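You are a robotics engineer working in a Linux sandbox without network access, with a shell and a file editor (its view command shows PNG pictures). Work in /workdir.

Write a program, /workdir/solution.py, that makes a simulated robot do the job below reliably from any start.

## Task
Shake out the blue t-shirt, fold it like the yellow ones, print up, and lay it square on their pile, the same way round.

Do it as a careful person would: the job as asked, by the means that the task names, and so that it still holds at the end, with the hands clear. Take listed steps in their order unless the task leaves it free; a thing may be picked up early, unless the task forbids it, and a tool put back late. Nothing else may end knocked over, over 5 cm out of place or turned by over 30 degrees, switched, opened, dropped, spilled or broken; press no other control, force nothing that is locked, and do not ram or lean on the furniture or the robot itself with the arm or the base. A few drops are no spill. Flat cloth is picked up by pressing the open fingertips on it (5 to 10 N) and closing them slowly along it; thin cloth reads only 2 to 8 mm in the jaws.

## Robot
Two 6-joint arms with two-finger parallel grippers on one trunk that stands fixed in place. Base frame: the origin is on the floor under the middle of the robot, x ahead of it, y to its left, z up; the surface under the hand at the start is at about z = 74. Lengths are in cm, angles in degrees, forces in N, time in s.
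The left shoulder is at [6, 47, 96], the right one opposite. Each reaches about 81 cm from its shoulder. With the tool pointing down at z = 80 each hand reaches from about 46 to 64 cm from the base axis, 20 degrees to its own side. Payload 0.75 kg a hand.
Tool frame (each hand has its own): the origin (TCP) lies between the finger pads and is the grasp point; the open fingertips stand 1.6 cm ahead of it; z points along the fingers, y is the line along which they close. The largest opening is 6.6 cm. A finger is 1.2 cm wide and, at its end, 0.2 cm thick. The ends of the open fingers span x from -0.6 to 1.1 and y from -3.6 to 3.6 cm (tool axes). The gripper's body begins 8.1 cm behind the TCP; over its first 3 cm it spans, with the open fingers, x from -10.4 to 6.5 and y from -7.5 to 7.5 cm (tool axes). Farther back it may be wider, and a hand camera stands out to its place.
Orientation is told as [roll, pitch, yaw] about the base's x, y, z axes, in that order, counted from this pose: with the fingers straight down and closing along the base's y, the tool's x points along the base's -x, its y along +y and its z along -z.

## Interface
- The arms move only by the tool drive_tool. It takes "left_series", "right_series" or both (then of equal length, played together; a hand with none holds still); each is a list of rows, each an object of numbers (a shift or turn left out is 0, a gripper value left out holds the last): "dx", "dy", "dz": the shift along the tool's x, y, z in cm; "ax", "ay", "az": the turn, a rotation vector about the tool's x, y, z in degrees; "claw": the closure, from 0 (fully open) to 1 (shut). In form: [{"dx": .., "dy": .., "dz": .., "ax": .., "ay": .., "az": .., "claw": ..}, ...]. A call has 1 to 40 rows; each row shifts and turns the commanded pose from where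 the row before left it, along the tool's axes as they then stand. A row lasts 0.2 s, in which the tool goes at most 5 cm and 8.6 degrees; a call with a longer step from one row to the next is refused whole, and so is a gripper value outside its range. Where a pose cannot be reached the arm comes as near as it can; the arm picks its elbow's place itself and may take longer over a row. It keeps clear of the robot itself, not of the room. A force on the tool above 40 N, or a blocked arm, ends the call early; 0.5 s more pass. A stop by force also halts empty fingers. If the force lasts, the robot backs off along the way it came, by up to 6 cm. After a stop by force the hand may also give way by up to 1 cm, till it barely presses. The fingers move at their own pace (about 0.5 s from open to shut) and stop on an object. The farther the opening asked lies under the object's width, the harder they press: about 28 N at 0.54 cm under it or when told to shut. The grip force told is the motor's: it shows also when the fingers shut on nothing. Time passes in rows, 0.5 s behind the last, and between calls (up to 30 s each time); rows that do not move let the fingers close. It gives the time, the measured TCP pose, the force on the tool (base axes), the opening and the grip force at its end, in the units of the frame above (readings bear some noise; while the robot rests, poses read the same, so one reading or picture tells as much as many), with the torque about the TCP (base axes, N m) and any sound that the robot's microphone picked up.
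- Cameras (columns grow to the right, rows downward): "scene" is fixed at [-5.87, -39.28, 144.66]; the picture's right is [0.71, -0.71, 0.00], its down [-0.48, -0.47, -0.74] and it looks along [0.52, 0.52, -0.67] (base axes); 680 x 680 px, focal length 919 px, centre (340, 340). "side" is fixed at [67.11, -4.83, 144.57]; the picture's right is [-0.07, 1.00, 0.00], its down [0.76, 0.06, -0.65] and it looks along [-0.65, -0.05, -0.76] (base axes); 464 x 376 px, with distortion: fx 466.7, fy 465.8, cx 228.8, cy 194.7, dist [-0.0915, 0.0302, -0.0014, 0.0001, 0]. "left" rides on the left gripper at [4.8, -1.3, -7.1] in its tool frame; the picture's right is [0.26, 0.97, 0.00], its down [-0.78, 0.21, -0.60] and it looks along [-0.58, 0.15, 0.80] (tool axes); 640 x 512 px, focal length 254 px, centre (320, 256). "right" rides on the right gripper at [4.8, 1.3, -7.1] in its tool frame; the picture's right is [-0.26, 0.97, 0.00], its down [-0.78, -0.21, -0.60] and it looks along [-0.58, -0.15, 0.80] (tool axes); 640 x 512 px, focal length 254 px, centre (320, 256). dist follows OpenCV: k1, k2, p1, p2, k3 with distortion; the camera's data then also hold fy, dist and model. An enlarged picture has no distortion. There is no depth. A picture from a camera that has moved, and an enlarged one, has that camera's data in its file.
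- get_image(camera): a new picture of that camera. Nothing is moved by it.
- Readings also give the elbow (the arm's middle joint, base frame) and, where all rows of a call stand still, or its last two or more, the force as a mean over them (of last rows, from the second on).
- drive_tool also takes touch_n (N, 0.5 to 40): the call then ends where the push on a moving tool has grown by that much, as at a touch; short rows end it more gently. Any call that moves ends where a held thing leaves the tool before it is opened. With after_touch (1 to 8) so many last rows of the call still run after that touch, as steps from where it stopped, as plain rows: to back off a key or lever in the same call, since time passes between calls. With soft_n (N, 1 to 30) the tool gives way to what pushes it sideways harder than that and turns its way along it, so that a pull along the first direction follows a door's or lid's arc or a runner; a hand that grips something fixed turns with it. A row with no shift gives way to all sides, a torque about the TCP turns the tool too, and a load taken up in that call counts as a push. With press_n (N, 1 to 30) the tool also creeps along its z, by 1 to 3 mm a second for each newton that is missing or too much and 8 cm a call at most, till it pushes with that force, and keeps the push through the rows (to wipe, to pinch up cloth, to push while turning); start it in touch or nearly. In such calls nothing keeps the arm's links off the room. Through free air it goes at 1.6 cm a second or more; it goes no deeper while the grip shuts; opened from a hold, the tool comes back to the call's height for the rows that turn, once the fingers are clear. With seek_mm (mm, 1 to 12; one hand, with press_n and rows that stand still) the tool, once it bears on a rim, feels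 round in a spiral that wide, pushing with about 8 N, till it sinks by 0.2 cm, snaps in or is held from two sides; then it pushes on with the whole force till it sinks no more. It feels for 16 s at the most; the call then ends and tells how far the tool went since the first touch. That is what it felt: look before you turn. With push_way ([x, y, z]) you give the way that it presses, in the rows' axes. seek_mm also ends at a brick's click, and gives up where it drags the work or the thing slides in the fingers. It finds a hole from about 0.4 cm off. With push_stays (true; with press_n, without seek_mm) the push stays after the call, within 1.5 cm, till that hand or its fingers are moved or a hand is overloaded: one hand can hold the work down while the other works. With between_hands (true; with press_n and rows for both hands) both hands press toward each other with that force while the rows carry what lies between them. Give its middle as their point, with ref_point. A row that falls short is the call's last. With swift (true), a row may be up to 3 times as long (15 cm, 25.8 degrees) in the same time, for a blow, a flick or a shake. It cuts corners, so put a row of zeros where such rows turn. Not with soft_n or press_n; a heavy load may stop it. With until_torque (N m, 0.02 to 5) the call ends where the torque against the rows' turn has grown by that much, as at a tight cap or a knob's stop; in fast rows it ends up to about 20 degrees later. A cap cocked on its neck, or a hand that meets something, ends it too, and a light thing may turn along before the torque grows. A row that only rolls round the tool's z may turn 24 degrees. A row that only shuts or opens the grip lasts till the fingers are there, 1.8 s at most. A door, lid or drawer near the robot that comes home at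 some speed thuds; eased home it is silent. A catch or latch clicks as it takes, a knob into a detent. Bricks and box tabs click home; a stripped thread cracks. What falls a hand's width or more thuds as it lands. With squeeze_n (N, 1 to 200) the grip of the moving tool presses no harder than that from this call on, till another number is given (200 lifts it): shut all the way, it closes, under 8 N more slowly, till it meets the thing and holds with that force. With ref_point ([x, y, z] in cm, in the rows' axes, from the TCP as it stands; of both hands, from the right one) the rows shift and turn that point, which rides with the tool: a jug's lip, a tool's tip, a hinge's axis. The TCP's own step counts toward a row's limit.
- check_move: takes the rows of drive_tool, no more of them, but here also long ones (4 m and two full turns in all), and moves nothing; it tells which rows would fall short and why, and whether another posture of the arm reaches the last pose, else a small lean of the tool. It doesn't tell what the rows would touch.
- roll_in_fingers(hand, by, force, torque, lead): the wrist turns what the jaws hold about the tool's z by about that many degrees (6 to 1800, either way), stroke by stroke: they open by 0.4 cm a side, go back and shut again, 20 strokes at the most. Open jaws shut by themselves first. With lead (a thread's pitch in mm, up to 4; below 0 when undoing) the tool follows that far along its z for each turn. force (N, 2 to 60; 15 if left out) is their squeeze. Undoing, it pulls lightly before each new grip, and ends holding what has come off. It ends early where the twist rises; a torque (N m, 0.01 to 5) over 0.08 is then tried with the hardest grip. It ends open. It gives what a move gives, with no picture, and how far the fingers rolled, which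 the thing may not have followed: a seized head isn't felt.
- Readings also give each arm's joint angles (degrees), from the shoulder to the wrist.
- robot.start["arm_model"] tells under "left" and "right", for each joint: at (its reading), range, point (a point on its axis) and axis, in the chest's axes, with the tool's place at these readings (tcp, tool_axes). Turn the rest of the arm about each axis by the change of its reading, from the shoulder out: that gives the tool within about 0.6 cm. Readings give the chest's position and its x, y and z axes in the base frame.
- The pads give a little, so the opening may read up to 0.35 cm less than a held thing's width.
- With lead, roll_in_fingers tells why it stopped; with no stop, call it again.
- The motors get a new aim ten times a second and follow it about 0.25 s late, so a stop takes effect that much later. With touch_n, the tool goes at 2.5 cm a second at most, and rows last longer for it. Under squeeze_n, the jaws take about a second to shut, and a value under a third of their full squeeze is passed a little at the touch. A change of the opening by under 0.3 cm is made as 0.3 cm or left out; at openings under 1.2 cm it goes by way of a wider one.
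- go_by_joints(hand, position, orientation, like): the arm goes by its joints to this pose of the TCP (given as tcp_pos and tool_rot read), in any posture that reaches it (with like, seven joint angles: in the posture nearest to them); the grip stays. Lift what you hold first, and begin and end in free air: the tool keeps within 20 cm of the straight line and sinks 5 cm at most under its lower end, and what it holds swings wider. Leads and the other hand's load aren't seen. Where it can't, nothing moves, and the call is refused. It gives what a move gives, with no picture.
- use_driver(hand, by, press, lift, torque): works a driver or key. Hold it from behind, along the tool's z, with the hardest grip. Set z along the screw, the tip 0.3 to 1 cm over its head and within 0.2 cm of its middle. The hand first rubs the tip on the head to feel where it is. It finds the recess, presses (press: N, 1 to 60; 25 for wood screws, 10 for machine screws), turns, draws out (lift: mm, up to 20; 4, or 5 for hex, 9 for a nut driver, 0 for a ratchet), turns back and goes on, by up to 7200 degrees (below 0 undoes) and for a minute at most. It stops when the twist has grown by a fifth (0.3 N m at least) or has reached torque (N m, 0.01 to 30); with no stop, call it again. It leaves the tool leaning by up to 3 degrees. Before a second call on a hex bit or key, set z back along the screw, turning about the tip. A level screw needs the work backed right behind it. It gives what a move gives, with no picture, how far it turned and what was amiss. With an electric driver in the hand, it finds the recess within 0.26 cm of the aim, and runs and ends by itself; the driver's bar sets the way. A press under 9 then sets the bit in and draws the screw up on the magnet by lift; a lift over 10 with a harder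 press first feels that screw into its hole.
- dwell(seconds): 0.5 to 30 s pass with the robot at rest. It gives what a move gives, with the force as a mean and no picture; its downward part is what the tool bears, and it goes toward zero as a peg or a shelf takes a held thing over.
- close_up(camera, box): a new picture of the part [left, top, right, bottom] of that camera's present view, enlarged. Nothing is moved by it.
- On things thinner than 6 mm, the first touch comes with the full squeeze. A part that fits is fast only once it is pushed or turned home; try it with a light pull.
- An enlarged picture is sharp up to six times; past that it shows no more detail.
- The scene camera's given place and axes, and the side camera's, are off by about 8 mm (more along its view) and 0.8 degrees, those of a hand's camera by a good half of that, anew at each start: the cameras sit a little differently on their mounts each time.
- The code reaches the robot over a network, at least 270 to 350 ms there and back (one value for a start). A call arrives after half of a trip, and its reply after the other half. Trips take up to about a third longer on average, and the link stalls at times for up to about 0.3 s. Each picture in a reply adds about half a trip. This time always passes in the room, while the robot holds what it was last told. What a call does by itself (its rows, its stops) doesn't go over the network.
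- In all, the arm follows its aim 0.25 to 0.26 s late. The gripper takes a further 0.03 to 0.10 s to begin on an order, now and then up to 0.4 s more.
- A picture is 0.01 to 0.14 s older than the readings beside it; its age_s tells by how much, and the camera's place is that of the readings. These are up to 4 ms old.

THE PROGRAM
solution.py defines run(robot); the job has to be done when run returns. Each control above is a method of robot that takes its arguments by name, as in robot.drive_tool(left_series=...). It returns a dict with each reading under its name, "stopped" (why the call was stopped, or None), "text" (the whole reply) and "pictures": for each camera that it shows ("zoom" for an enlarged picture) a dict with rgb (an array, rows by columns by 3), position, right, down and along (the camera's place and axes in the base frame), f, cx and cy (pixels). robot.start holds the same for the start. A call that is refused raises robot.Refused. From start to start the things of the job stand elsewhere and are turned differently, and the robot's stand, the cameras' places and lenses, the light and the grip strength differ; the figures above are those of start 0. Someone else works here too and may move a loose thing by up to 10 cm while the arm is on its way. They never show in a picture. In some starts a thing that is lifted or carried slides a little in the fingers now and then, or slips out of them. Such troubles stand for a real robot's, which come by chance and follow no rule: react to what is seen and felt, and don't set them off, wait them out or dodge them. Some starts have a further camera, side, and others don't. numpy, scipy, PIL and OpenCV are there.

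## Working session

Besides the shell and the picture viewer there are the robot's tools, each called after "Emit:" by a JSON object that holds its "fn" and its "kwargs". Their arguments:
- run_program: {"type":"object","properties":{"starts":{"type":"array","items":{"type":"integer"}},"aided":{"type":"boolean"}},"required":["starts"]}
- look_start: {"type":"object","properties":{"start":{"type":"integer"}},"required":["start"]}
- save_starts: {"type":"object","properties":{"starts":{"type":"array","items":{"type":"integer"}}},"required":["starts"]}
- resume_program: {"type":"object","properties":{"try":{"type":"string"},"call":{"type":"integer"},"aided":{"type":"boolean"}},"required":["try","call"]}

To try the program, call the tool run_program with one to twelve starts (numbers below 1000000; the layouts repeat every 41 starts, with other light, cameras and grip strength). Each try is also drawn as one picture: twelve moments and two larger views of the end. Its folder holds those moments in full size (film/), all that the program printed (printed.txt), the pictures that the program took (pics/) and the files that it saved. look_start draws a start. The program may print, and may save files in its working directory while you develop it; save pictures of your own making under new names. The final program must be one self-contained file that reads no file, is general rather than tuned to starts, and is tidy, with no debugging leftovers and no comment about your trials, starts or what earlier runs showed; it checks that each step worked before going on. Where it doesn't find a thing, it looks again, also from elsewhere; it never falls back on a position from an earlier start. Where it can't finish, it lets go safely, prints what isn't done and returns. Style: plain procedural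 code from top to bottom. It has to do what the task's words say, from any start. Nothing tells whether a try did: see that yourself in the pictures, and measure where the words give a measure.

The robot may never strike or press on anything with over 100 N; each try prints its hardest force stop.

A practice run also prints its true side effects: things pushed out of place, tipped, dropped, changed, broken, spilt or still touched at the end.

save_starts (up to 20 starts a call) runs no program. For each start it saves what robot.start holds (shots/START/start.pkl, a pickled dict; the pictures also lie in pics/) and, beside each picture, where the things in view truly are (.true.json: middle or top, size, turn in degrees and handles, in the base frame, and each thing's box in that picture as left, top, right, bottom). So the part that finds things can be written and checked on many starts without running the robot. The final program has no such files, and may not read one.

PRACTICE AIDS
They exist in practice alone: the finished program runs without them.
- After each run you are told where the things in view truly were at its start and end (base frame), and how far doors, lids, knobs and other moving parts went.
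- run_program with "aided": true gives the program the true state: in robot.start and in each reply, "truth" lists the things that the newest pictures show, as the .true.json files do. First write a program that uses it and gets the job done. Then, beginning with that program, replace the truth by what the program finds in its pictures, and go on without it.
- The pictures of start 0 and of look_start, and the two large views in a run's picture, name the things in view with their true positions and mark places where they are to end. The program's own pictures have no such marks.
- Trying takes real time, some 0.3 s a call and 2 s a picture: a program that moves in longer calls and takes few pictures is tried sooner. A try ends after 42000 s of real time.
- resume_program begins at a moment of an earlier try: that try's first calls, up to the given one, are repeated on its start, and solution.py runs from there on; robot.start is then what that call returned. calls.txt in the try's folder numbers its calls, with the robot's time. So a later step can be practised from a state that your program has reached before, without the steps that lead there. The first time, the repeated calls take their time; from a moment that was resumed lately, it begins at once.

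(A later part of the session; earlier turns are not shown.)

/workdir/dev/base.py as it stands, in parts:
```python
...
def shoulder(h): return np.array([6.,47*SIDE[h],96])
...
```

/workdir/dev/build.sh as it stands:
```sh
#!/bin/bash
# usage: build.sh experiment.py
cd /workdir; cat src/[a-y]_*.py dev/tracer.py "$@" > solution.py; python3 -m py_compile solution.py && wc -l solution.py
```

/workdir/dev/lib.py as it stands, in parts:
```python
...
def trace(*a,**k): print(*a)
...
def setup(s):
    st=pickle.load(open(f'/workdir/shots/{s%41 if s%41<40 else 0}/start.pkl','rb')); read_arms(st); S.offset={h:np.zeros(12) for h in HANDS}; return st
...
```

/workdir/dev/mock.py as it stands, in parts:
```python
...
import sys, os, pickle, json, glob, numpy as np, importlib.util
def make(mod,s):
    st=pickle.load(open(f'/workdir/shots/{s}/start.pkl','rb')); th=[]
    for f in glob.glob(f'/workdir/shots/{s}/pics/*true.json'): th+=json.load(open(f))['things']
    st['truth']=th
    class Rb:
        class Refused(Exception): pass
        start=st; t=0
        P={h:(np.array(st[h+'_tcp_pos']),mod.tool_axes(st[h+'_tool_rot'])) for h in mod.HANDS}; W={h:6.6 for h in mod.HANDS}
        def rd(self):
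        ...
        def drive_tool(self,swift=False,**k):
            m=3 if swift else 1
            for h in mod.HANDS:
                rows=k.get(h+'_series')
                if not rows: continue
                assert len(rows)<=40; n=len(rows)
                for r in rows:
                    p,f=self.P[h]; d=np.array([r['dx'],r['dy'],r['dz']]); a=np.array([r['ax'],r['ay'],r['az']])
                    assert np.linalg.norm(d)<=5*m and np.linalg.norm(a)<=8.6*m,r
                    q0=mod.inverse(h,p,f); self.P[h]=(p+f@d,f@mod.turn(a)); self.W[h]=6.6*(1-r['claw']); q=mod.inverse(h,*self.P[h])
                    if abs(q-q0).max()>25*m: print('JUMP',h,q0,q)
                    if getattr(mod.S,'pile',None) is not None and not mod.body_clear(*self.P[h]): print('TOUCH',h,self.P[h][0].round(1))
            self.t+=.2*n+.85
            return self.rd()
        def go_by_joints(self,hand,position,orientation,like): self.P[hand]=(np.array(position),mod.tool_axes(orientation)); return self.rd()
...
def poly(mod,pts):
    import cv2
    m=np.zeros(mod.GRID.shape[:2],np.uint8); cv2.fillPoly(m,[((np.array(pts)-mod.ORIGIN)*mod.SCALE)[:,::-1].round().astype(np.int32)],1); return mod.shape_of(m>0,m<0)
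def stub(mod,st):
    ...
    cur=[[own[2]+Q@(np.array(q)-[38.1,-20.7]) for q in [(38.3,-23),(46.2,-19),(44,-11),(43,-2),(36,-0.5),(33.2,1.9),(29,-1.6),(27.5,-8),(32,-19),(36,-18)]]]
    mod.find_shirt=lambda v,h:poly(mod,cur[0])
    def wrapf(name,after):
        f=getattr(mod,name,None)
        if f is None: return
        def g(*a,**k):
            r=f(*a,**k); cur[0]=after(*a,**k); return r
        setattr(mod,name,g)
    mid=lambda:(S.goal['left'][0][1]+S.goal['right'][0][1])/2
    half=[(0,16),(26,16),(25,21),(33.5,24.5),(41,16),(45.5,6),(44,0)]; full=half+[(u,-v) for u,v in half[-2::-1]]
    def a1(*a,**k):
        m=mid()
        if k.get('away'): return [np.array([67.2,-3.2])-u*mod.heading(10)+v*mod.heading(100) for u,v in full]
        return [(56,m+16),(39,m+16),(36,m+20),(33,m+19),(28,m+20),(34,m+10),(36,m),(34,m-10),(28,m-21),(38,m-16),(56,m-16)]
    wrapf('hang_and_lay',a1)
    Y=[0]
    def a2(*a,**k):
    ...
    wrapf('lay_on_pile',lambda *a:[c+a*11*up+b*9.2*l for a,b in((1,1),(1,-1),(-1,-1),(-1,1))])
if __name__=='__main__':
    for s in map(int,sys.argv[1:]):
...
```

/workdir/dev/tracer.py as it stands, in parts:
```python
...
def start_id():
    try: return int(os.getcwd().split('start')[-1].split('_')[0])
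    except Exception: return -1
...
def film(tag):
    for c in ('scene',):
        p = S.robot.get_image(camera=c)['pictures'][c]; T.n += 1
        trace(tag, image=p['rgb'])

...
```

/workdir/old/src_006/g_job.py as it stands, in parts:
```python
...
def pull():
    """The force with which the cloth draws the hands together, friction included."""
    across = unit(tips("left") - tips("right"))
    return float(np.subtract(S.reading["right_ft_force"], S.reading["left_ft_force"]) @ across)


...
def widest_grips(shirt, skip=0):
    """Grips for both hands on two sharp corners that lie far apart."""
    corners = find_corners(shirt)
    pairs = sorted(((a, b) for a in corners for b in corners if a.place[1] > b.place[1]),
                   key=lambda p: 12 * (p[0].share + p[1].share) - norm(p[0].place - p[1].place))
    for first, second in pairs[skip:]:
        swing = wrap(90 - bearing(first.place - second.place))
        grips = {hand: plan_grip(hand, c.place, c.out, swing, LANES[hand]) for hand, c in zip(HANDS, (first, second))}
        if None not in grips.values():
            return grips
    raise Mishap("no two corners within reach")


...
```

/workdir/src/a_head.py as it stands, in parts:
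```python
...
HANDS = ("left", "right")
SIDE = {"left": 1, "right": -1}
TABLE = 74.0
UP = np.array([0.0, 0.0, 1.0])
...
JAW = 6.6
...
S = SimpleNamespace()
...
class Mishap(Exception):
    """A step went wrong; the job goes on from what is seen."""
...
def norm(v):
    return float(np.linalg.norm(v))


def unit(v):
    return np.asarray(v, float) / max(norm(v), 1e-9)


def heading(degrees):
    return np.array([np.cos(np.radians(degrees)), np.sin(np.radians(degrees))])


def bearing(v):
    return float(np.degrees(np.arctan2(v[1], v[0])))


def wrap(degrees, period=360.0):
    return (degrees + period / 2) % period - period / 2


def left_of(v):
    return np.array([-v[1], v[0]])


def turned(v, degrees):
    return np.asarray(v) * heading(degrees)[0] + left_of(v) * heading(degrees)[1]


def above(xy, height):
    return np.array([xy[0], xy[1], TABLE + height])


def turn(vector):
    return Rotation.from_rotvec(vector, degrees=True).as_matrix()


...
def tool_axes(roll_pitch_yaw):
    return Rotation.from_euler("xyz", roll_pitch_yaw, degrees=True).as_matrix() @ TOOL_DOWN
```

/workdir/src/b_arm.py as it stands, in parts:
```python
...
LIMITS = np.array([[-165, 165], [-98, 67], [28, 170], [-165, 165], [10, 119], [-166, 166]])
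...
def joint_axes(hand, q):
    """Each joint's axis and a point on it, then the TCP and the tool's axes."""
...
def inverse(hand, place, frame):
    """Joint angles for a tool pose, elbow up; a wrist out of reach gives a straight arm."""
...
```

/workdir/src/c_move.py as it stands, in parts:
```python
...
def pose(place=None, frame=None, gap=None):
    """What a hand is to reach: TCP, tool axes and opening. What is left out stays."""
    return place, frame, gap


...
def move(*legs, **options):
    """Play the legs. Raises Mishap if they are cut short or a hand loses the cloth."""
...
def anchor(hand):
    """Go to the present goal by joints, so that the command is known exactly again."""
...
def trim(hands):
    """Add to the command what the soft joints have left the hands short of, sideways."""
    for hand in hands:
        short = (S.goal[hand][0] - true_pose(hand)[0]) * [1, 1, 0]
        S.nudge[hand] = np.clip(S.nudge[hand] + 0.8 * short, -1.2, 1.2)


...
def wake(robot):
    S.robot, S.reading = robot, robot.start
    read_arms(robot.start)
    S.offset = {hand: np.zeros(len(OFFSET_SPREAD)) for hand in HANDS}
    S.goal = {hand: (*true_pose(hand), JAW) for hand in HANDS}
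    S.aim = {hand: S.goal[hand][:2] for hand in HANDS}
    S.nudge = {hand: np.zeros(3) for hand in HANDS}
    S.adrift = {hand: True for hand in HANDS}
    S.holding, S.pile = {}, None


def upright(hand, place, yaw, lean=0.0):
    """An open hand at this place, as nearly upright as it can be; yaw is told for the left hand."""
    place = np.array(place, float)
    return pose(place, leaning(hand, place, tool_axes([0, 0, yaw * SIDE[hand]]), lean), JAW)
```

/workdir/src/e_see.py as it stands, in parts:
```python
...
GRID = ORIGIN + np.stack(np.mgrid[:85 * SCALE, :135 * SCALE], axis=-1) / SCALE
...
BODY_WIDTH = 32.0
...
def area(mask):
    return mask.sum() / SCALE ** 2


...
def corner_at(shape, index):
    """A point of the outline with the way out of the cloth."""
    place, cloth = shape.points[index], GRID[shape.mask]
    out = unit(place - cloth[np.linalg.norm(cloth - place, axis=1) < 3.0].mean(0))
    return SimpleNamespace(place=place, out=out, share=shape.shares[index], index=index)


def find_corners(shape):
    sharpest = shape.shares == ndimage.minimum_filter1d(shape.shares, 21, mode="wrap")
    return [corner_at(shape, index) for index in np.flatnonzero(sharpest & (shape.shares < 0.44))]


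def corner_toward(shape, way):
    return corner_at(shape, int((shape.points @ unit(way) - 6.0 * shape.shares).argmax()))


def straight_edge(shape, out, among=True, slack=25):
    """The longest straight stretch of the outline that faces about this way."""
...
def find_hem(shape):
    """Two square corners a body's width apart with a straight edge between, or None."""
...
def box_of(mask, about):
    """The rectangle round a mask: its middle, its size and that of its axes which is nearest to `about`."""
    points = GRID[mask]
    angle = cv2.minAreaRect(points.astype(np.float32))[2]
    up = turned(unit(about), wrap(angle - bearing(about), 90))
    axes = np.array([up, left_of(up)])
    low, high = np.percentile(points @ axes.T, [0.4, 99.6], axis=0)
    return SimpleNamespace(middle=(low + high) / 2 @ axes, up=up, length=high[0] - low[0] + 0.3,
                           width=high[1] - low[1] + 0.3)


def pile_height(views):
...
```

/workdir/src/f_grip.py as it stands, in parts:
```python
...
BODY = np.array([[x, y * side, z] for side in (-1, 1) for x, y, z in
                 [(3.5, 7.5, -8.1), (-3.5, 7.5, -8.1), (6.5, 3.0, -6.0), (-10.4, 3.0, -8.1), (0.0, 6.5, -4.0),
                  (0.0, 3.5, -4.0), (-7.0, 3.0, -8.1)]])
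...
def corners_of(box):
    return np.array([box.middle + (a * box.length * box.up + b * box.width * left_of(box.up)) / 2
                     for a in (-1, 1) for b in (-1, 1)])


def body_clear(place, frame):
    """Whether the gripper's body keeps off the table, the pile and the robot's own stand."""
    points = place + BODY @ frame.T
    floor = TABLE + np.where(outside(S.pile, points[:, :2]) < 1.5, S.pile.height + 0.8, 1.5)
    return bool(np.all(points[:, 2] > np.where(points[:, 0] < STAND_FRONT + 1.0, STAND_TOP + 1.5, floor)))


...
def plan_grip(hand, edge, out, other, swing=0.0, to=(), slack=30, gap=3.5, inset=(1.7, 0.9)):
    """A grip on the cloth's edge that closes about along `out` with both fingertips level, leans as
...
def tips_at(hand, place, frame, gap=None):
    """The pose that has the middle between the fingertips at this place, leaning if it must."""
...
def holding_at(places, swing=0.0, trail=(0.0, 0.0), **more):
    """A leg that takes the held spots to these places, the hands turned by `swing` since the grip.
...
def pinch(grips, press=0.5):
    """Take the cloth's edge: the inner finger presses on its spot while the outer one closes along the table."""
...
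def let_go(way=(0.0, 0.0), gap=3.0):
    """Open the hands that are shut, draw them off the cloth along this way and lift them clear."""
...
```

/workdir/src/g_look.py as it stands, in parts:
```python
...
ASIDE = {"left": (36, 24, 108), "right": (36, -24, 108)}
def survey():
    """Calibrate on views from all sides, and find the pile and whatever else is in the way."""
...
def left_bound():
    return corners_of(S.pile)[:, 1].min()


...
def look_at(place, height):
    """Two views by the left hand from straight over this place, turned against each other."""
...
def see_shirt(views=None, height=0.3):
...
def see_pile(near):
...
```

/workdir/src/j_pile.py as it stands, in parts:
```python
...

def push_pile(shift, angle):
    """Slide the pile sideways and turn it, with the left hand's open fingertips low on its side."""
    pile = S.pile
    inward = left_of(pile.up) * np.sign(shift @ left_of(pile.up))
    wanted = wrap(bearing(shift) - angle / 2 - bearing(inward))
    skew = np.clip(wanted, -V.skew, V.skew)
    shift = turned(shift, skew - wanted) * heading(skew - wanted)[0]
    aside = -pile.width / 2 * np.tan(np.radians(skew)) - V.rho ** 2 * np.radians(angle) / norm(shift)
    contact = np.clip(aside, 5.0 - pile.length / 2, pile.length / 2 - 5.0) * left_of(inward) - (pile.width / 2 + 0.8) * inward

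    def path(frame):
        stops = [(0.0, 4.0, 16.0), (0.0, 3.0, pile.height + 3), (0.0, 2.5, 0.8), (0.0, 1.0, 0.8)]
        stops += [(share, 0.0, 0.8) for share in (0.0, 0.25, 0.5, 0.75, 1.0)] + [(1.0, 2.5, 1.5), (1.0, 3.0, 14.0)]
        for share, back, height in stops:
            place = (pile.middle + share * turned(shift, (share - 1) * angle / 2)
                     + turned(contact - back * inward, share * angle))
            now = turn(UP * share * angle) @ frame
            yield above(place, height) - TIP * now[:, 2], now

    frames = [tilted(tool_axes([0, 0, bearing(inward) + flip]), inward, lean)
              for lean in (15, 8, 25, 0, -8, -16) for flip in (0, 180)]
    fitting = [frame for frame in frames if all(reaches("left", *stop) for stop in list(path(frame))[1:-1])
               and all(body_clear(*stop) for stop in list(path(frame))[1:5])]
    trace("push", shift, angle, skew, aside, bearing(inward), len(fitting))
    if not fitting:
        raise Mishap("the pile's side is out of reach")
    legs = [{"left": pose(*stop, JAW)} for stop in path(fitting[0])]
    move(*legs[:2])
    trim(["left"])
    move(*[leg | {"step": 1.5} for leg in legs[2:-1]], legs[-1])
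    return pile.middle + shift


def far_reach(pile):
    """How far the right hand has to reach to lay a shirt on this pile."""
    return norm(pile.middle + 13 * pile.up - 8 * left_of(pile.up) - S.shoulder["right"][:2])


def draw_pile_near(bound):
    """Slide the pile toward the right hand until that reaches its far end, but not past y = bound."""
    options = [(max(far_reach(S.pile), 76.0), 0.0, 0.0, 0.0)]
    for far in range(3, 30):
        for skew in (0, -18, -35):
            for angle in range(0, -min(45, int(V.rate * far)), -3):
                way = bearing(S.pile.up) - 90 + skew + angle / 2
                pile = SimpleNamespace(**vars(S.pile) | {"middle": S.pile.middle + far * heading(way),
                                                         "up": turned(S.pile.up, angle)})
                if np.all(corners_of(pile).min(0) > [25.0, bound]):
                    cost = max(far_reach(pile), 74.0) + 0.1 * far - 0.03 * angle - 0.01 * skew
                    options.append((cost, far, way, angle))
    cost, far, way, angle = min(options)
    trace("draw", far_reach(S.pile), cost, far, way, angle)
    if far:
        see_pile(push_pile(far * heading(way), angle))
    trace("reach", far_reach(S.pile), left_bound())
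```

```bash
cd /workdir; cat > src/h_shake.py <<'E'
# ---------------------------------------------------------------- shaking out

LANES = {"left": [(22, 8), (62, 14)], "right": [(20, -22), (62, -30)]}
SHIRT_LENGTH, SLEEVE_OUT = 43.5, 22.0
HEM_X = 65.0


def lane_middle():
    return min(-3.0, max(left_bound() - SLEEVE_OUT, (left_bound() + S.right_bound) / 2))


def pull():
    """The force with which the cloth draws the hands together, friction included."""
    across = unit(S.goal["left"][0] - S.goal["right"][0])
    return float(np.subtract(S.reading["right_ft_force"], S.reading["left_ft_force"]) @ across)


def abreast(x, height, span, **more):
    """A leg that holds the two spots side by side over the middle of the free lane."""
    swing = wrap(90 - bearing(S.holding["left"].spot - S.holding["right"].spot))
    places = {hand: (x, lane_middle() + SIDE[hand] * span / 2, TABLE + height) for hand in HANDS}
    return holding_at(places, swing, **more)


def lift_and_shake(grips, spans, top):
    """Lift the shirt by two spots, part the hands till it is taut, and shake it. Returns the span."""
    pinch(grips)
    move({hand: pose(S.goal[hand][0] + 9 * UP) for hand in HANDS}, abreast(40, top - 8, spans[0] - 3),
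         abreast(39, top, spans[0]))
    span = spans[0]
    for wider in spans[1:]:
        move(abreast(39, top, wider))
        trace("span", wider, pull())
        if pull() > 24.0:
            break
        span = wider
    move(*[abreast(39, top + 2 - drop, span, step=14) for drop in (10, 0, 10, 0)], abreast(39, top + 2, span, rows=2),
         swift=True)
    return span


def spread_by_corners(shirt, skip=0):
    """Shake the heap out by two sharp corners that lie far apart, and lay it down toward the robot."""
    corners = find_corners(shirt)
    pairs = sorted(((a, b) for a in corners for b in corners if a.place[1] > b.place[1]),
                   key=lambda p: 12 * (p[0].share + p[1].share) - norm(p[0].place - p[1].place))
    for first, second in pairs[skip:]:
        swing = wrap(90 - bearing(first.place - second.place))
        grips = {"left": plan_grip("left", first.place, first.out, second.place, swing, LANES["left"]),
                 "right": plan_grip("right", second.place, second.out, first.place, swing, LANES["right"])}
        if None not in grips.values():
            break
    else:
        raise Mishap("no two corners within reach")
    span = lift_and_shake(grips, (33, 37, 40, 43), 38.0)
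    room = min(span, 2 * (left_bound() - lane_middle() - 3))
    move(abreast(60, 37.0, span), abreast(38, 7.0, span, step=4.0), abreast(30, 2.5, room, step=3.0))
    let_go()


def spread_by_hem(hem):
    """Shake the shirt out by its hem's corners and lay it face down, the collar near the robot."""
    left, right = sorted(hem.corners, key=lambda corner: -corner.place[1])
    grips = {"left": plan_grip("left", left.place, left.out, right.place, 0, LANES["left"], 40),
             "right": plan_grip("right", right.place, right.out, left.place, 0, LANES["right"], 40)}
    if None in grips.values():
        raise Mishap("the hem is out of reach")
    top = SHIRT_LENGTH + 4.0
    span = lift_and_shake(grips, (norm(grips["left"].spot - grips["right"].spot) + V.taut,), top)
    move(abreast(HEM_X - SHIRT_LENGTH - V.early, top - 1, span), abreast(HEM_X - 1.5, 3.0, span, step=3.5),
         abreast(HEM_X, 1.5, span))
    let_go(heading(0))


E
cat > src/i_fold.py <<'E'
# ---------------------------------------------------------------- folding

def lie_of(shirt):
    """How the shirt lies on the table, its end far from the robot taken as the hem: the middle of that
    end, the way to the collar, the way to the left, and its width and length."""
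    lower = shirt.points[:, 0] > shirt.points[:, 0].max() - 23
    left, right = straight_edge(shirt, heading(90), lower), straight_edge(shirt, heading(-90), lower)
    across = unit(left.out - right.out)
    up, middle = left_of(across), (left.middle + right.middle) / 2
    end = straight_edge(shirt, -up, slack=12)
    hem = middle + up * ((end.middle - middle) @ up)
    lie = SimpleNamespace(hem=hem, up=up, across=across, width=(left.middle - right.middle) @ across,
                          length=((shirt.points - hem) @ up).max(), taper=wrap(bearing(left.out) - bearing(-right.out)))
    trace("lie", hem, bearing(across), "width", lie.width, "length", lie.length, "taper", lie.taper, "end", bearing(end.out))
    return lie


def fold_over(crease, way, slack):
    """Carry the held spots in an arch over the crease, a line through a point, and put them down."""
    spots = {hand: grip.spot for hand, grip in S.holding.items()}
    taut = 0.3 * unit(spots["left"] - spots["right"])

    def leg(share, **more):
        places = {}
        for hand, spot in spots.items():
            reach = (crease - spot) @ way - slack / 2
            places[hand] = above(spot + SIDE[hand] * taut + 2 * reach * share * way,
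                                 1.5 + V.rise * reach * (1 - abs(2 * share - 1) ** 1.5))
        return holding_at(places, **more)

    move(*[leg(share, step=3.5) for share in (0.1, 0.25, 0.4, 0.55, 0.7, 0.82, 0.92)])
    trim(HANDS)
    move(leg(1.0, step=2.0), leg(1.0))
    let_go(way)


def sleeve_grip(hand, shirt, lie, out, other):
    """A grip well out on a sleeve, or failing that on its shoulder."""
    ups, outs = (shirt.points - lie.hem) @ lie.up, (shirt.points - lie.hem) @ out
    outs += BODY_WIDTH / 2 - lie.width / 2
    fit = np.flatnonzero((ups > 30) & (ups < 40) & (outs > 12.5))[::3]
    for index in sorted(fit, key=lambda i: abs(outs[i] - V.sleeve) + 0.5 * abs(ups[i] - 35)):
        corner = corner_at(shirt, index)
        grip = plan_grip(hand, corner.place, corner.out, other, slack=40)
        if grip:
            trace("sleeve", ups[index], outs[index])
            return grip
    return None


def fold_side(shirt, hand):
    """Fold this hand's side of the shirt in, by the hem's corner and the sleeve."""
    lie, other = lie_of(shirt), HANDS[hand == "left"]
    out, wanted = SIDE[hand] * lie.across, S.pile.width + 0.3
    flap = (lie.width - wanted) / 2 if hand == "left" else (lie.width - wanted + (BODY_WIDTH - wanted) / 2) / 2
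    corner = corner_toward(shirt, out - 1.3 * lie.up)
    pinch({hand: plan_grip(hand, corner.place, corner.out, corner.place + 33 * lie.up, slack=40),
           other: sleeve_grip(other, shirt, lie, out, corner.place)})
    fold_over(lie.hem + (lie.width / 2 - flap) * out, -out, V.side_slack)


def fold_in_half(shirt):
    """Fold the hem up to the shoulders."""
    lie = lie_of(shirt)
    left, right = (corner_toward(shirt, SIDE[hand] * lie.across - 1.2 * lie.up) for hand in HANDS)
    pinch({"left": plan_grip("left", left.place, left.out, right.place, slack=40),
           "right": plan_grip("right", right.place, right.out, left.place, slack=40)})
    fold_over(lie.hem + (lie.length - S.pile.length - 0.3) * lie.up, lie.up, V.half_slack)


E
python3 - <<'E'
def sub(f,a,b):
    s=open(f).read(); assert a in s,(f,a); open(f,'w').write(s.replace(a,b))
f='/workdir/src/j_pile.py'
sub(f,'''def push_pile(shift, angle):''','''PUSH_SKEW, PUSH_TURN, PILE_RADIUS = 35, 2.6, 11.5


def push_pile(shift, angle):''')
sub(f,'-V.skew, V.skew','-PUSH_SKEW, PUSH_SKEW'); sub(f,'V.rho','PILE_RADIUS'); sub(f,'V.rate','PUSH_TURN')
sub(f,'(pile.width / 2 + 0.8) * inward','(pile.width / 2 + 0.2) * inward')
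sub(f,'(0.0, 3.0, pile.height + 3), (0.0, 2.5, 0.8), (0.0, 1.0, 0.8)','(0.0, 3.6, pile.height + 3), (0.0, 3.2, 0.8), (0.0, 1.5, 0.8)')
sub(f,'(0.0, 4.0, 16.0)','(0.0, 4.0, 20.0)')
sub(f,'''    legs = [{"left": pose(*stop, JAW)} for stop in path(fitting[0])]
    move(*legs[:2])''','''    legs = [{"left": pose(*stop, JAW)} for stop in path(fitting[0])]
    move(legs[0] | {"right": upright("right", ASIDE["right"], 60)}, legs[1])''')
sub(f,'''    if far:
        see_pile(push_pile(far * heading(way), angle))
    trace("reach", far_reach(S.pile), left_bound())
''','''    if far:
        S.trail.append(S.pile)
        see_pile(push_pile(far * heading(way), angle))
    trace("reach", far_reach(S.pile), left_bound())


def make_room():
    """Slide the pile to the left if it stands where the shirt is to be spread."""
    see_pile(S.pile.middle)
    if left_bound() < 17.0:
        far = max(20.5 - left_bound(), 6.0)
        S.trail.append(S.pile)
        see_pile(push_pile(far * heading(95), np.clip(-bearing(S.pile.up), -PUSH_TURN * far, 0)))


def lay_on_pile(shirt):
    """Lift the folded shirt by its fold's corners and lay it on the pile, from the collar's end back."""
    lie, pile = lie_of(shirt), S.pile
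    edges = {hand: lie.hem + SIDE[hand] * (lie.width / 2 - V.take_in) * lie.across for hand in HANDS}
    grips = {hand: plan_grip(hand, edges[hand], turned(-lie.up, SIDE[hand] * V.take_off), edges[other], slack=20, gap=V.take_gap, inset=(V.take_gap - 1.8, 0.6))
             for hand, other in (HANDS, HANDS[::-1])}
    pinch(grips)
    swing = wrap(bearing(pile.up) - bearing(-lie.up))
    hanging = lie.length - np.mean([(grip.spot - lie.hem) @ lie.up for grip in grips.values()])
    ends = {hand: pile.middle + (lie.length / 2 - hanging) * pile.up
            + ((grip.spot - lie.hem) @ lie.across + 0.3 * SIDE[hand]) * left_of(pile.up) for hand, grip in grips.items()}

    def lifted(by, height, **more):
        return holding_at({hand: above(grip.spot + 0.3 * SIDE[hand] * lie.across + by * lie.up, height)
                           for hand, grip in grips.items()}, **more)

    def over(by, height, trail=0.0, **more):
        return holding_at({hand: above(ends[hand] + by * pile.up, pile.height + height) for hand in HANDS}, swing,
                          trail * pile.up, **more)

    start = next(by for by in np.arange(hanging + V.over, 0, -0.5)
                 if norm(ends["right"] + by * pile.up - S.shoulder["right"][:2]) < 78.5)
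    trace("lay", hanging, start, swing)
    move(lifted(2, 6, step=3.0), lifted(8, hanging, step=3.5), lifted(8, hanging + pile.height + 4, step=3.5),
         over(start - 4, hanging + 3.5, step=3.5), over(start, hanging + 2.5, step=2.0, rows=3))
    film("hang")
    move(over(start - 2, hanging - 1, step=2.5), over(0.5 * hanging, 0.55 * hanging, V.trail / 2, step=2.5), over(3, 4.5, V.trail, step=2.5))
    trim(HANDS)
    move(over(0, V.low, V.trail, step=1.5), over(0, V.low, V.trail))
    film("laid")
    let_go(-pile.up)


def see_top():
    """The blue shirt's rectangle on the pile, and its print."""
    shirt = see_shirt(look_at(S.pile.middle, S.pile.height + 2), S.pile.height + 1.0)
    top = box_of(shirt.mask, S.pile.up)
    trace("top", (top.middle - S.pile.middle) @ np.array([S.pile.up, left_of(S.pile.up)]).T, wrap(bearing(top.up) - bearing(S.pile.up)), top.length, top.width, area(shirt.mask) / top.length / top.width)
    return top


def put_pile_back():
    """Slide the pile, the blue shirt on it, back the way that it came."""
    S.pile.height += 2.0
    for goal in S.trail[::-1]:
        home = S.trail[0]
        if norm(home.middle - S.pile.middle) < 2.0 and abs(wrap(bearing(home.up) - bearing(S.pile.up))) < 12:
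            break
        middle = push_pile(goal.middle - S.pile.middle, wrap(bearing(goal.up) - bearing(S.pile.up)))
        S.pile.middle, S.pile.up = middle, goal.up
        S.pile.height -= 2.0
        top = see_top()
        S.pile.height += 2.0
        S.pile.middle, S.pile.up = top.middle, top.up
''')
sub('/workdir/src/c_move.py','S.holding, S.pile = {}, None','S.holding, S.pile, S.trail = {}, None, []')
sub('/workdir/src/e_see.py','''    points = GRID[mask]
    angle = cv2.minAreaRect(points.astype(np.float32))[2]
    up = turned(unit(about), wrap(angle - bearing(about), 90))
    axes = np.array([up, left_of(up)])
    low, high = np.percentile(points @ axes.T, [0.4, 99.6], axis=0)
''','''    points = GRID[mask]

    def bounds(angle, rest):
        return np.percentile(points @ np.array([heading(angle), heading(angle + 90)]).T, [rest, 100 - rest], axis=0)

    angle = min(bearing(about) + np.arange(-45, 45, 0.5), key=lambda angle: np.diff(bounds(angle, 1.0), axis=0).prod())
    up, (low, high) = heading(angle), bounds(angle, 0.4)
    axes = np.array([up, left_of(up)])
''')
E
cat > dev/e6.py <<'E'
V=SimpleNamespace()
STARTS=[0,13,18,22, 2,4,36,10,11,17,25,27]
def recover():
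    let_go()
    for h in HANDS:
        if S.adrift[h]:
            move({h:pose(S.goal[h][0]+6*UP*(S.goal[h][0][2]<100))}); anchor(h)
def twice(step,height=0.3,views=None):
    for n in range(3):
        try: return step(see_shirt(views if n==0 else None,height))
        except Missed as e:
            trace('MISHAP',e); recover()
    raise Mishap('missed thrice')
def need_hem(s):
    hem=find_hem(s)
    if hem is None: raise Mishap('no hem')
    return hem
def run(robot):
    wake(robot); k=STARTS.index(start_id()) if start_id() in STARTS else start_id()%12
    V.taut=[0.8,0.2][k%2]; V.early=[0,1.5][k//2%2]; V.rise=[0.9,0.65][k//3%2]; V.sleeve=19; V.side_slack=0.7; V.half_slack=1.1
    V.take_in,V.take_off=[(1.5,0),(0.6,30)][k//2%2]; V.take_gap=[4.5,3.8,5.2][k%3]; V.over=2.5; V.trail=[0,25][k%2]; V.low=1.8
    trace('variant',vars(V))
    try:
        views=survey(); make_room()
        twice(spread_by_corners,views=views)
        twice(lambda s: spread_by_hem(need_hem(s)))
        twice(lambda s: fold_side(s,'left'))
        twice(lambda s: fold_side(s,'right'))
        twice(fold_in_half,0.5)
        s=see_shirt(None,0.8); draw_pile_near(s.points[:,1].max()+3)
        lay_on_pile(s)
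        top=see_top(); print('top',((top.middle-S.pile.middle)@np.array([S.pile.up,left_of(S.pile.up)]).T).round(1),round(top.length,1),round(top.width,1))
        put_pile_back()
    except Exception as e:
        import traceback; trace('STOP',traceback.format_exc()); print('stop:',str(e)[:60])
        try: recover(); see_shirt()
        except Exception: pass
E
bash dev/build.sh dev/e6.py
python3 - <<'E'
s=open('/workdir/dev/mock.py').read()
a=s.index("    mid=lambda:"); b=s.index("if __name__")
s=s[:a]+'''    half=[(0,16.1),(25.5,16.1),(24.5,19.8),(33.3,24.3),(38.5,14),(43.5,5),(42,0)] if os.environ.get('FLAT') else [(0,16.1),(25.5,16.1),(25.5,19.8),(31,20),(38.3,13),(43.5,5),(42,0)]
    full=half+[(u,-v) for u,v in half[-2::-1]]
    def a1(*a,**k):
        m=mod.lane_middle()
        return [(60,m+16),(39,m+16),(36,m+20),(33,m+19),(28,m+20),(34,m+10),(36,m),(34,m-10),(28,m-21),(38,m-16),(60,m-16)]
    wrapf('spread_by_corners',a1)
    Y=[0]
    def a2(*a):
        Y[0]=mod.lane_middle(); return [(66-u,Y[0]+v) for u,v in full]
    wrapf('spread_by_hem',a2)
    wrapf('fold_side',lambda s,h:[(66-u,Y[0]+np.clip(v,-99 if h=='left' else -9.4,9.4)) for u,v in full])
    wrapf('fold_in_half',lambda *a:[(66-u,Y[0]+v) for u,v in((21,9.4),(43.5,9.4),(43.5,-9.4),(21,-9.4))])
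    wrapf('lay_on_pile',lambda *a:None)
    mod.find_shirt=lambda v,h:poly(mod,cur[0] if cur[0] is not None else mod.corners_of(S.pile)[[0,1,3,2]])
'''+s[b:]
s=s.replace("            self.t+=.2*n+.85\n","            self.t+=.2*n+.85\n")
a=s.index("            for h in mod.HANDS:\n                rows=k.get"); b=s.index("            self.t+=.2*n+.85")
s=s[:a]+'''            n=len(k.get('left_series') or k.get('right_series')); assert n<=40; worst=99
            for i in range(n):
                for h in mod.HANDS:
                    if not k.get(h+'_series'): continue
                    r=k[h+'_series'][i]; p,f=self.P[h]; d=np.array([r['dx'],r['dy'],r['dz']]); a=np.array([r['ax'],r['ay'],r['az']])
                    assert np.linalg.norm(d)<=5*m and np.linalg.norm(a)<=8.6*m,r
                    q0=mod.inverse(h,p,f); self.P[h]=(p+f@d,f@mod.turn(a)); self.W[h]=6.6*(1-r['claw']); q=mod.inverse(h,*self.P[h])
                    if abs(q-q0).max()>25*m: print('JUMP',h,q0,q)
                    if getattr(mod.S,'pile',None) is not None and not mod.body_clear(*self.P[h]) and sys._getframe(2).f_code.co_name!='push_pile': print('TOUCH',sys._getframe(2).f_code.co_name,h,self.P[h][0].round(1))
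                d=np.linalg.norm(cloud(mod,'left',*self.P['left'])[:,None]-cloud(mod,'right',*self.P['right']),axis=2).min()
                if d<worst: worst=d; at=[self.P[h][0].round() for h in mod.HANDS]
            if worst<4.5: print('NEAR',sys._getframe(2).f_code.co_name,round(worst,1),*at)
'''+s[b:]
s=s.replace("def make(mod,s):",'''def cloud(mod,h,p,f):
    B=mod.BODY; B=np.vstack([B,(B[:,None]+B).reshape(-1,3)[::3]/2,[[0,0,0]]]); pts=mod.joint_axes(h,mod.inverse(h,p,f))[1]
    ring=[a*f[:,0]+b*f[:,1] for a,b in((4,0),(-4,0),(0,4),(0,-4))]
    arm=[p-f[:,2]*z+r for z in (12,16,20,24) for r in ring]+[pts[2]+t*(pts[3]-pts[2])+4*np.array(r) for t in np.arange(0,1.01,.15) for r in((1,0,0),(-1,0,0),(0,1,0),(0,-1,0),(0,0,1),(0,0,-1))]
    return np.vstack([p+B@f.T,arm])
def make(mod,s):''')
open('/workdir/dev/mock.py','w').write(s)
E
cd dev; time python3 mock.py 0 13 36 25 2 4; grep -h 'pinch\|sleeve\|^lay\|^draw\|^reach\|Error\|Mishap' /tmp/mock_start{0,36}/trace.txt
```

```text
1161 solution.py
TOUCH fold_over left [63.4  3.1 76.5]
TOUCH fold_over left [63.4  3.1 76.5]
TOUCH let_go left [63.4  2.9 76.7]
TOUCH let_go left [63.4  2.7 76.9]
TOUCH pinch left [ 31.4 -17.8  74.7]
TOUCH pinch left [ 31.4 -17.8  74.7]
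TOUCH pinch left [ 31.8 -17.6  74.7]
TOUCH pinch left [ 32.2 -17.4  74.7]
TOUCH pinch left [ 32.6 -17.2  74.7]
TOUCH pinch left [ 33.  -17.   74.7]
stop: no grip within reach
   0 ok 140.1 | TOUCH fold_over left [63.4  3.1 76.5]
TOUCH fold_over left [63.4  3.1 76.5]
TOUCH let_go left [63.4  2.9 76.7]
TOUCH let_go left [63.4  2.7 76.9]
TOUCH pinch left [ 31.4 -17.8  74.7]
TOUCH pinch left [ 31.4 -17.8  74.7]
TOUCH pinch left [ 31.8 -17.6  74.7]
TOUCH pinch left [ 32.2 -17.4  74.7]
TOUCH pinch left [ 32.6 -17.2  74.7]
TOUCH pinch left [ 33.  -17.   74.7]
stop: no grip within reach
   13 ok 139.5 | TOUCH fold_over left [63.4  3.1 76.5]
TOUCH fold_over left [63.4  3.1 76.5]
TOUCH let_go left [63.4  2.9 76.7]
TOUCH let_go left [63.4  2.7 76.9]
TOUCH pinch left [ 31.4 -17.8  74.7]
TOUCH pinch left [ 31.4 -17.8  74.7]
TOUCH pinch left [ 31.8 -17.6  74.7]
TOUCH pinch left [ 32.2 -17.4  74.7]
TOUCH pinch left [ 32.6 -17.2  74.7]
TOUCH pinch left [ 33.  -17.   74.7]
stop: no grip within reach
   36 ok 163.1 | TOUCH fold_over left [63.4  3.1 76.5]
TOUCH fold_over left [63.4  3.1 76.5]
TOUCH let_go left [63.4  2.9 76.7]
TOUCH let_go left [63.4  2.7 76.9]
TOUCH pinch left [ 31.4 -17.8  74.7]
TOUCH pinch left [ 31.4 -17.8  74.7]
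TOUCH pinch left [ 31.8 -17.6  74.7]
TOUCH pinch left [ 32.2 -17.4  74.7]
TOUCH pinch left [ 32.6 -17.2  74.7]
TOUCH pinch left [ 33.  -17.   74.7]
stop: no grip within reach
   25 ok 154.9 | TOUCH fold_over left [63.4  3.1 76.5]
TOUCH fold_over left [63.4  3.1 76.5]
TOUCH let_go left [63.4  2.7 76.9]
TOUCH pinch left [ 31.4 -17.8  74.7]
TOUCH pinch left [ 31.4 -17.8  74.7]
TOUCH pinch left [ 31.8 -17.6  74.7]
TOUCH pinch left [ 32.2 -17.4  74.7]
TOUCH pinch left [ 32.6 -17.2  74.7]
TOUCH pinch left [ 33.  -17.   74.7]
stop: no grip within reach
   2 ok 153.1 | TOUCH fold_over left [63.4  3.1 76.5]
TOUCH fold_over left [63.4  3.1 76.5]
TOUCH let_go left [63.4  2.9 76.7]
TOUCH let_go left [63.4  2.7 76.9]
TOUCH pinch left [ 31.4 -17.8  74.7]
TOUCH pinch left [ 31.4 -17.8  74.7]
TOUCH pinch left [ 31.8 -17.6  74.7]
TOUCH pinch left [ 32.2 -17.4  74.7]
TOUCH pinch left [ 32.6 -17.2  74.7]
TOUCH pinch left [ 33.  -17.   74.7]
stop: no grip within reach
   4 ok 153.3 | variant {'taut': 0.8, 'early': 0, 'rise': 0.9, 'sleeve': 19, 'side_slack': 0.7, 'half_slack': 1.1, 'take_in': 1.5, 'take_off': 0, 'take_gap': 4.5, 'over': 2.5, 'trail': 0, 'low': 1.8}
pinch [(array([33.2, -0.8]), 0, 18), (array([ 39.3, -20.4]), -18, 11)]
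pinch [(array([58. , 11.1]), -47, 16), (array([ 58.1, -17.1]), 46, 7)]
sleeve 31.98 18.82
pinch [(array([64.1, 11.2]), -43, 31), (array([35.7, 14. ]), 47, 37)]
sleeve 34.54 16.38
pinch [(array([ 64. , -17.3]), 48, 22), (array([ 33.4, -17.9]), -64, 51)]
    pinch({"left": plan_grip("left", left.place, left.out, right.place, slack=40),
  File "/workdir/solution.py", line 696, in pinch
    raise Mishap("no grip within reach")
sol.Mishap: no grip within reach
variant {'taut': 0.8, 'early': 1.5, 'rise': 0.9, 'sleeve': 19, 'side_slack': 0.7, 'half_slack': 1.1, 'take_in': 0.6, 'take_off': 30, 'take_gap': 4.5, 'over': 2.5, 'trail': 0, 'low': 1.8}
pinch [(array([34.1,  0.6]), 1, 21), (array([ 39.5, -19. ]), -20, 11)]
pinch [(array([58. , 11.1]), -47, 16), (array([ 58.1, -17.1]), 46, 7)]
sleeve 31.98 18.82
pinch [(array([64.1, 11.2]), -43, 31), (array([35.7, 14. ]), 47, 37)]
sleeve 34.54 16.38
pinch [(array([ 64. , -17.3]), 48, 22), (array([ 33.4, -17.9]), -64, 51)]
    pinch({"left": plan_grip("left", left.place, left.out, right.place, slack=40),
  File "/workdir/solution.py", line 696, in pinch
    raise Mishap("no grip within reach")
sol.Mishap: no grip within reach
real	0m18.478s
user	0m18.267s
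sys	0m0.259s
```

```bash
cd /workdir/dev; cat > t14.py <<'E'
from lib import *
setup(0); print(S.links,S.shoulder)
for lim in (28,22,17):
    LIMITS[2,0]=lim
    for d in (66,68,70,72,73,74,75,76):
        p=above(S.shoulder['left'][:2]+d*heading(-38),0); r=[]
        for yaw in (-38,142):
            try: pl,f,_=tips_at('left',p,tool_axes([0,0,yaw])); r+=[round(np.degrees(np.arccos(-f[2,2]))),((pl+BODY@f.T)[:,2].min()-74).round(1)]
            except Mishap: r+=[None,None]
        print(lim,d,r,end=' | ')
    print()
E
python3 t14.py; grep -h 'goal' /tmp/mock_start0/trace.txt | grep 'tilt [45]' | head -8 | cut -c1-80
```

```text
{'left': array([30.59, 29.99, 19.97]), 'right': array([30.58, 30.  , 19.97])} {'left': array([ 6.  , 47.  , 95.99]), 'right': array([  6.  , -47.  ,  95.99])}
28 66 [19, np.float64(5.0), None, None] | 28 68 [27, np.float64(3.8), None, None] | 28 70 [34, np.float64(2.6), None, None] | 28 72 [43, np.float64(1.0), None, None] | 28 73 [None, None, None, None] | 28 74 [None, None, None, None] | 28 75 [None, None, None, None] | 28 76 [None, None, None, None] | 
22 66 [19, np.float64(5.0), None, None] | 22 68 [27, np.float64(3.8), None, None] | 22 70 [34, np.float64(2.6), None, None] | 22 72 [43, np.float64(1.0), None, None] | 22 73 [None, None, None, None] | 22 74 [None, None, None, None] | 22 75 [None, None, None, None] | 22 76 [None, None, None, None] | 
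17 66 [19, np.float64(5.0), None, None] | 17 68 [27, np.float64(3.8), None, None] | 17 70 [34, np.float64(2.6), None, None] | 17 72 [43, np.float64(1.0), None, None] | 17 73 [None, None, None, None] | 17 74 [None, None, None, None] | 17 75 [None, None, None, None] | 17 76 [None, None, None, None] | 
      l goal [63.5  3.7 77.6] err [-0. -0. -0.] tilt 45 F [0.4, -0.9, 0.1] w 0.4
      l goal [63.4  3.1 76.5] err [ 0. -0.  0.] tilt 49 F [0.4, -0.9, 0.1] w 0.4
      r goal [69.6 -9.3 97. ] err [-0.  0. -0.] tilt 52 F [0.6, -0.5, -0.3] w 6.
```

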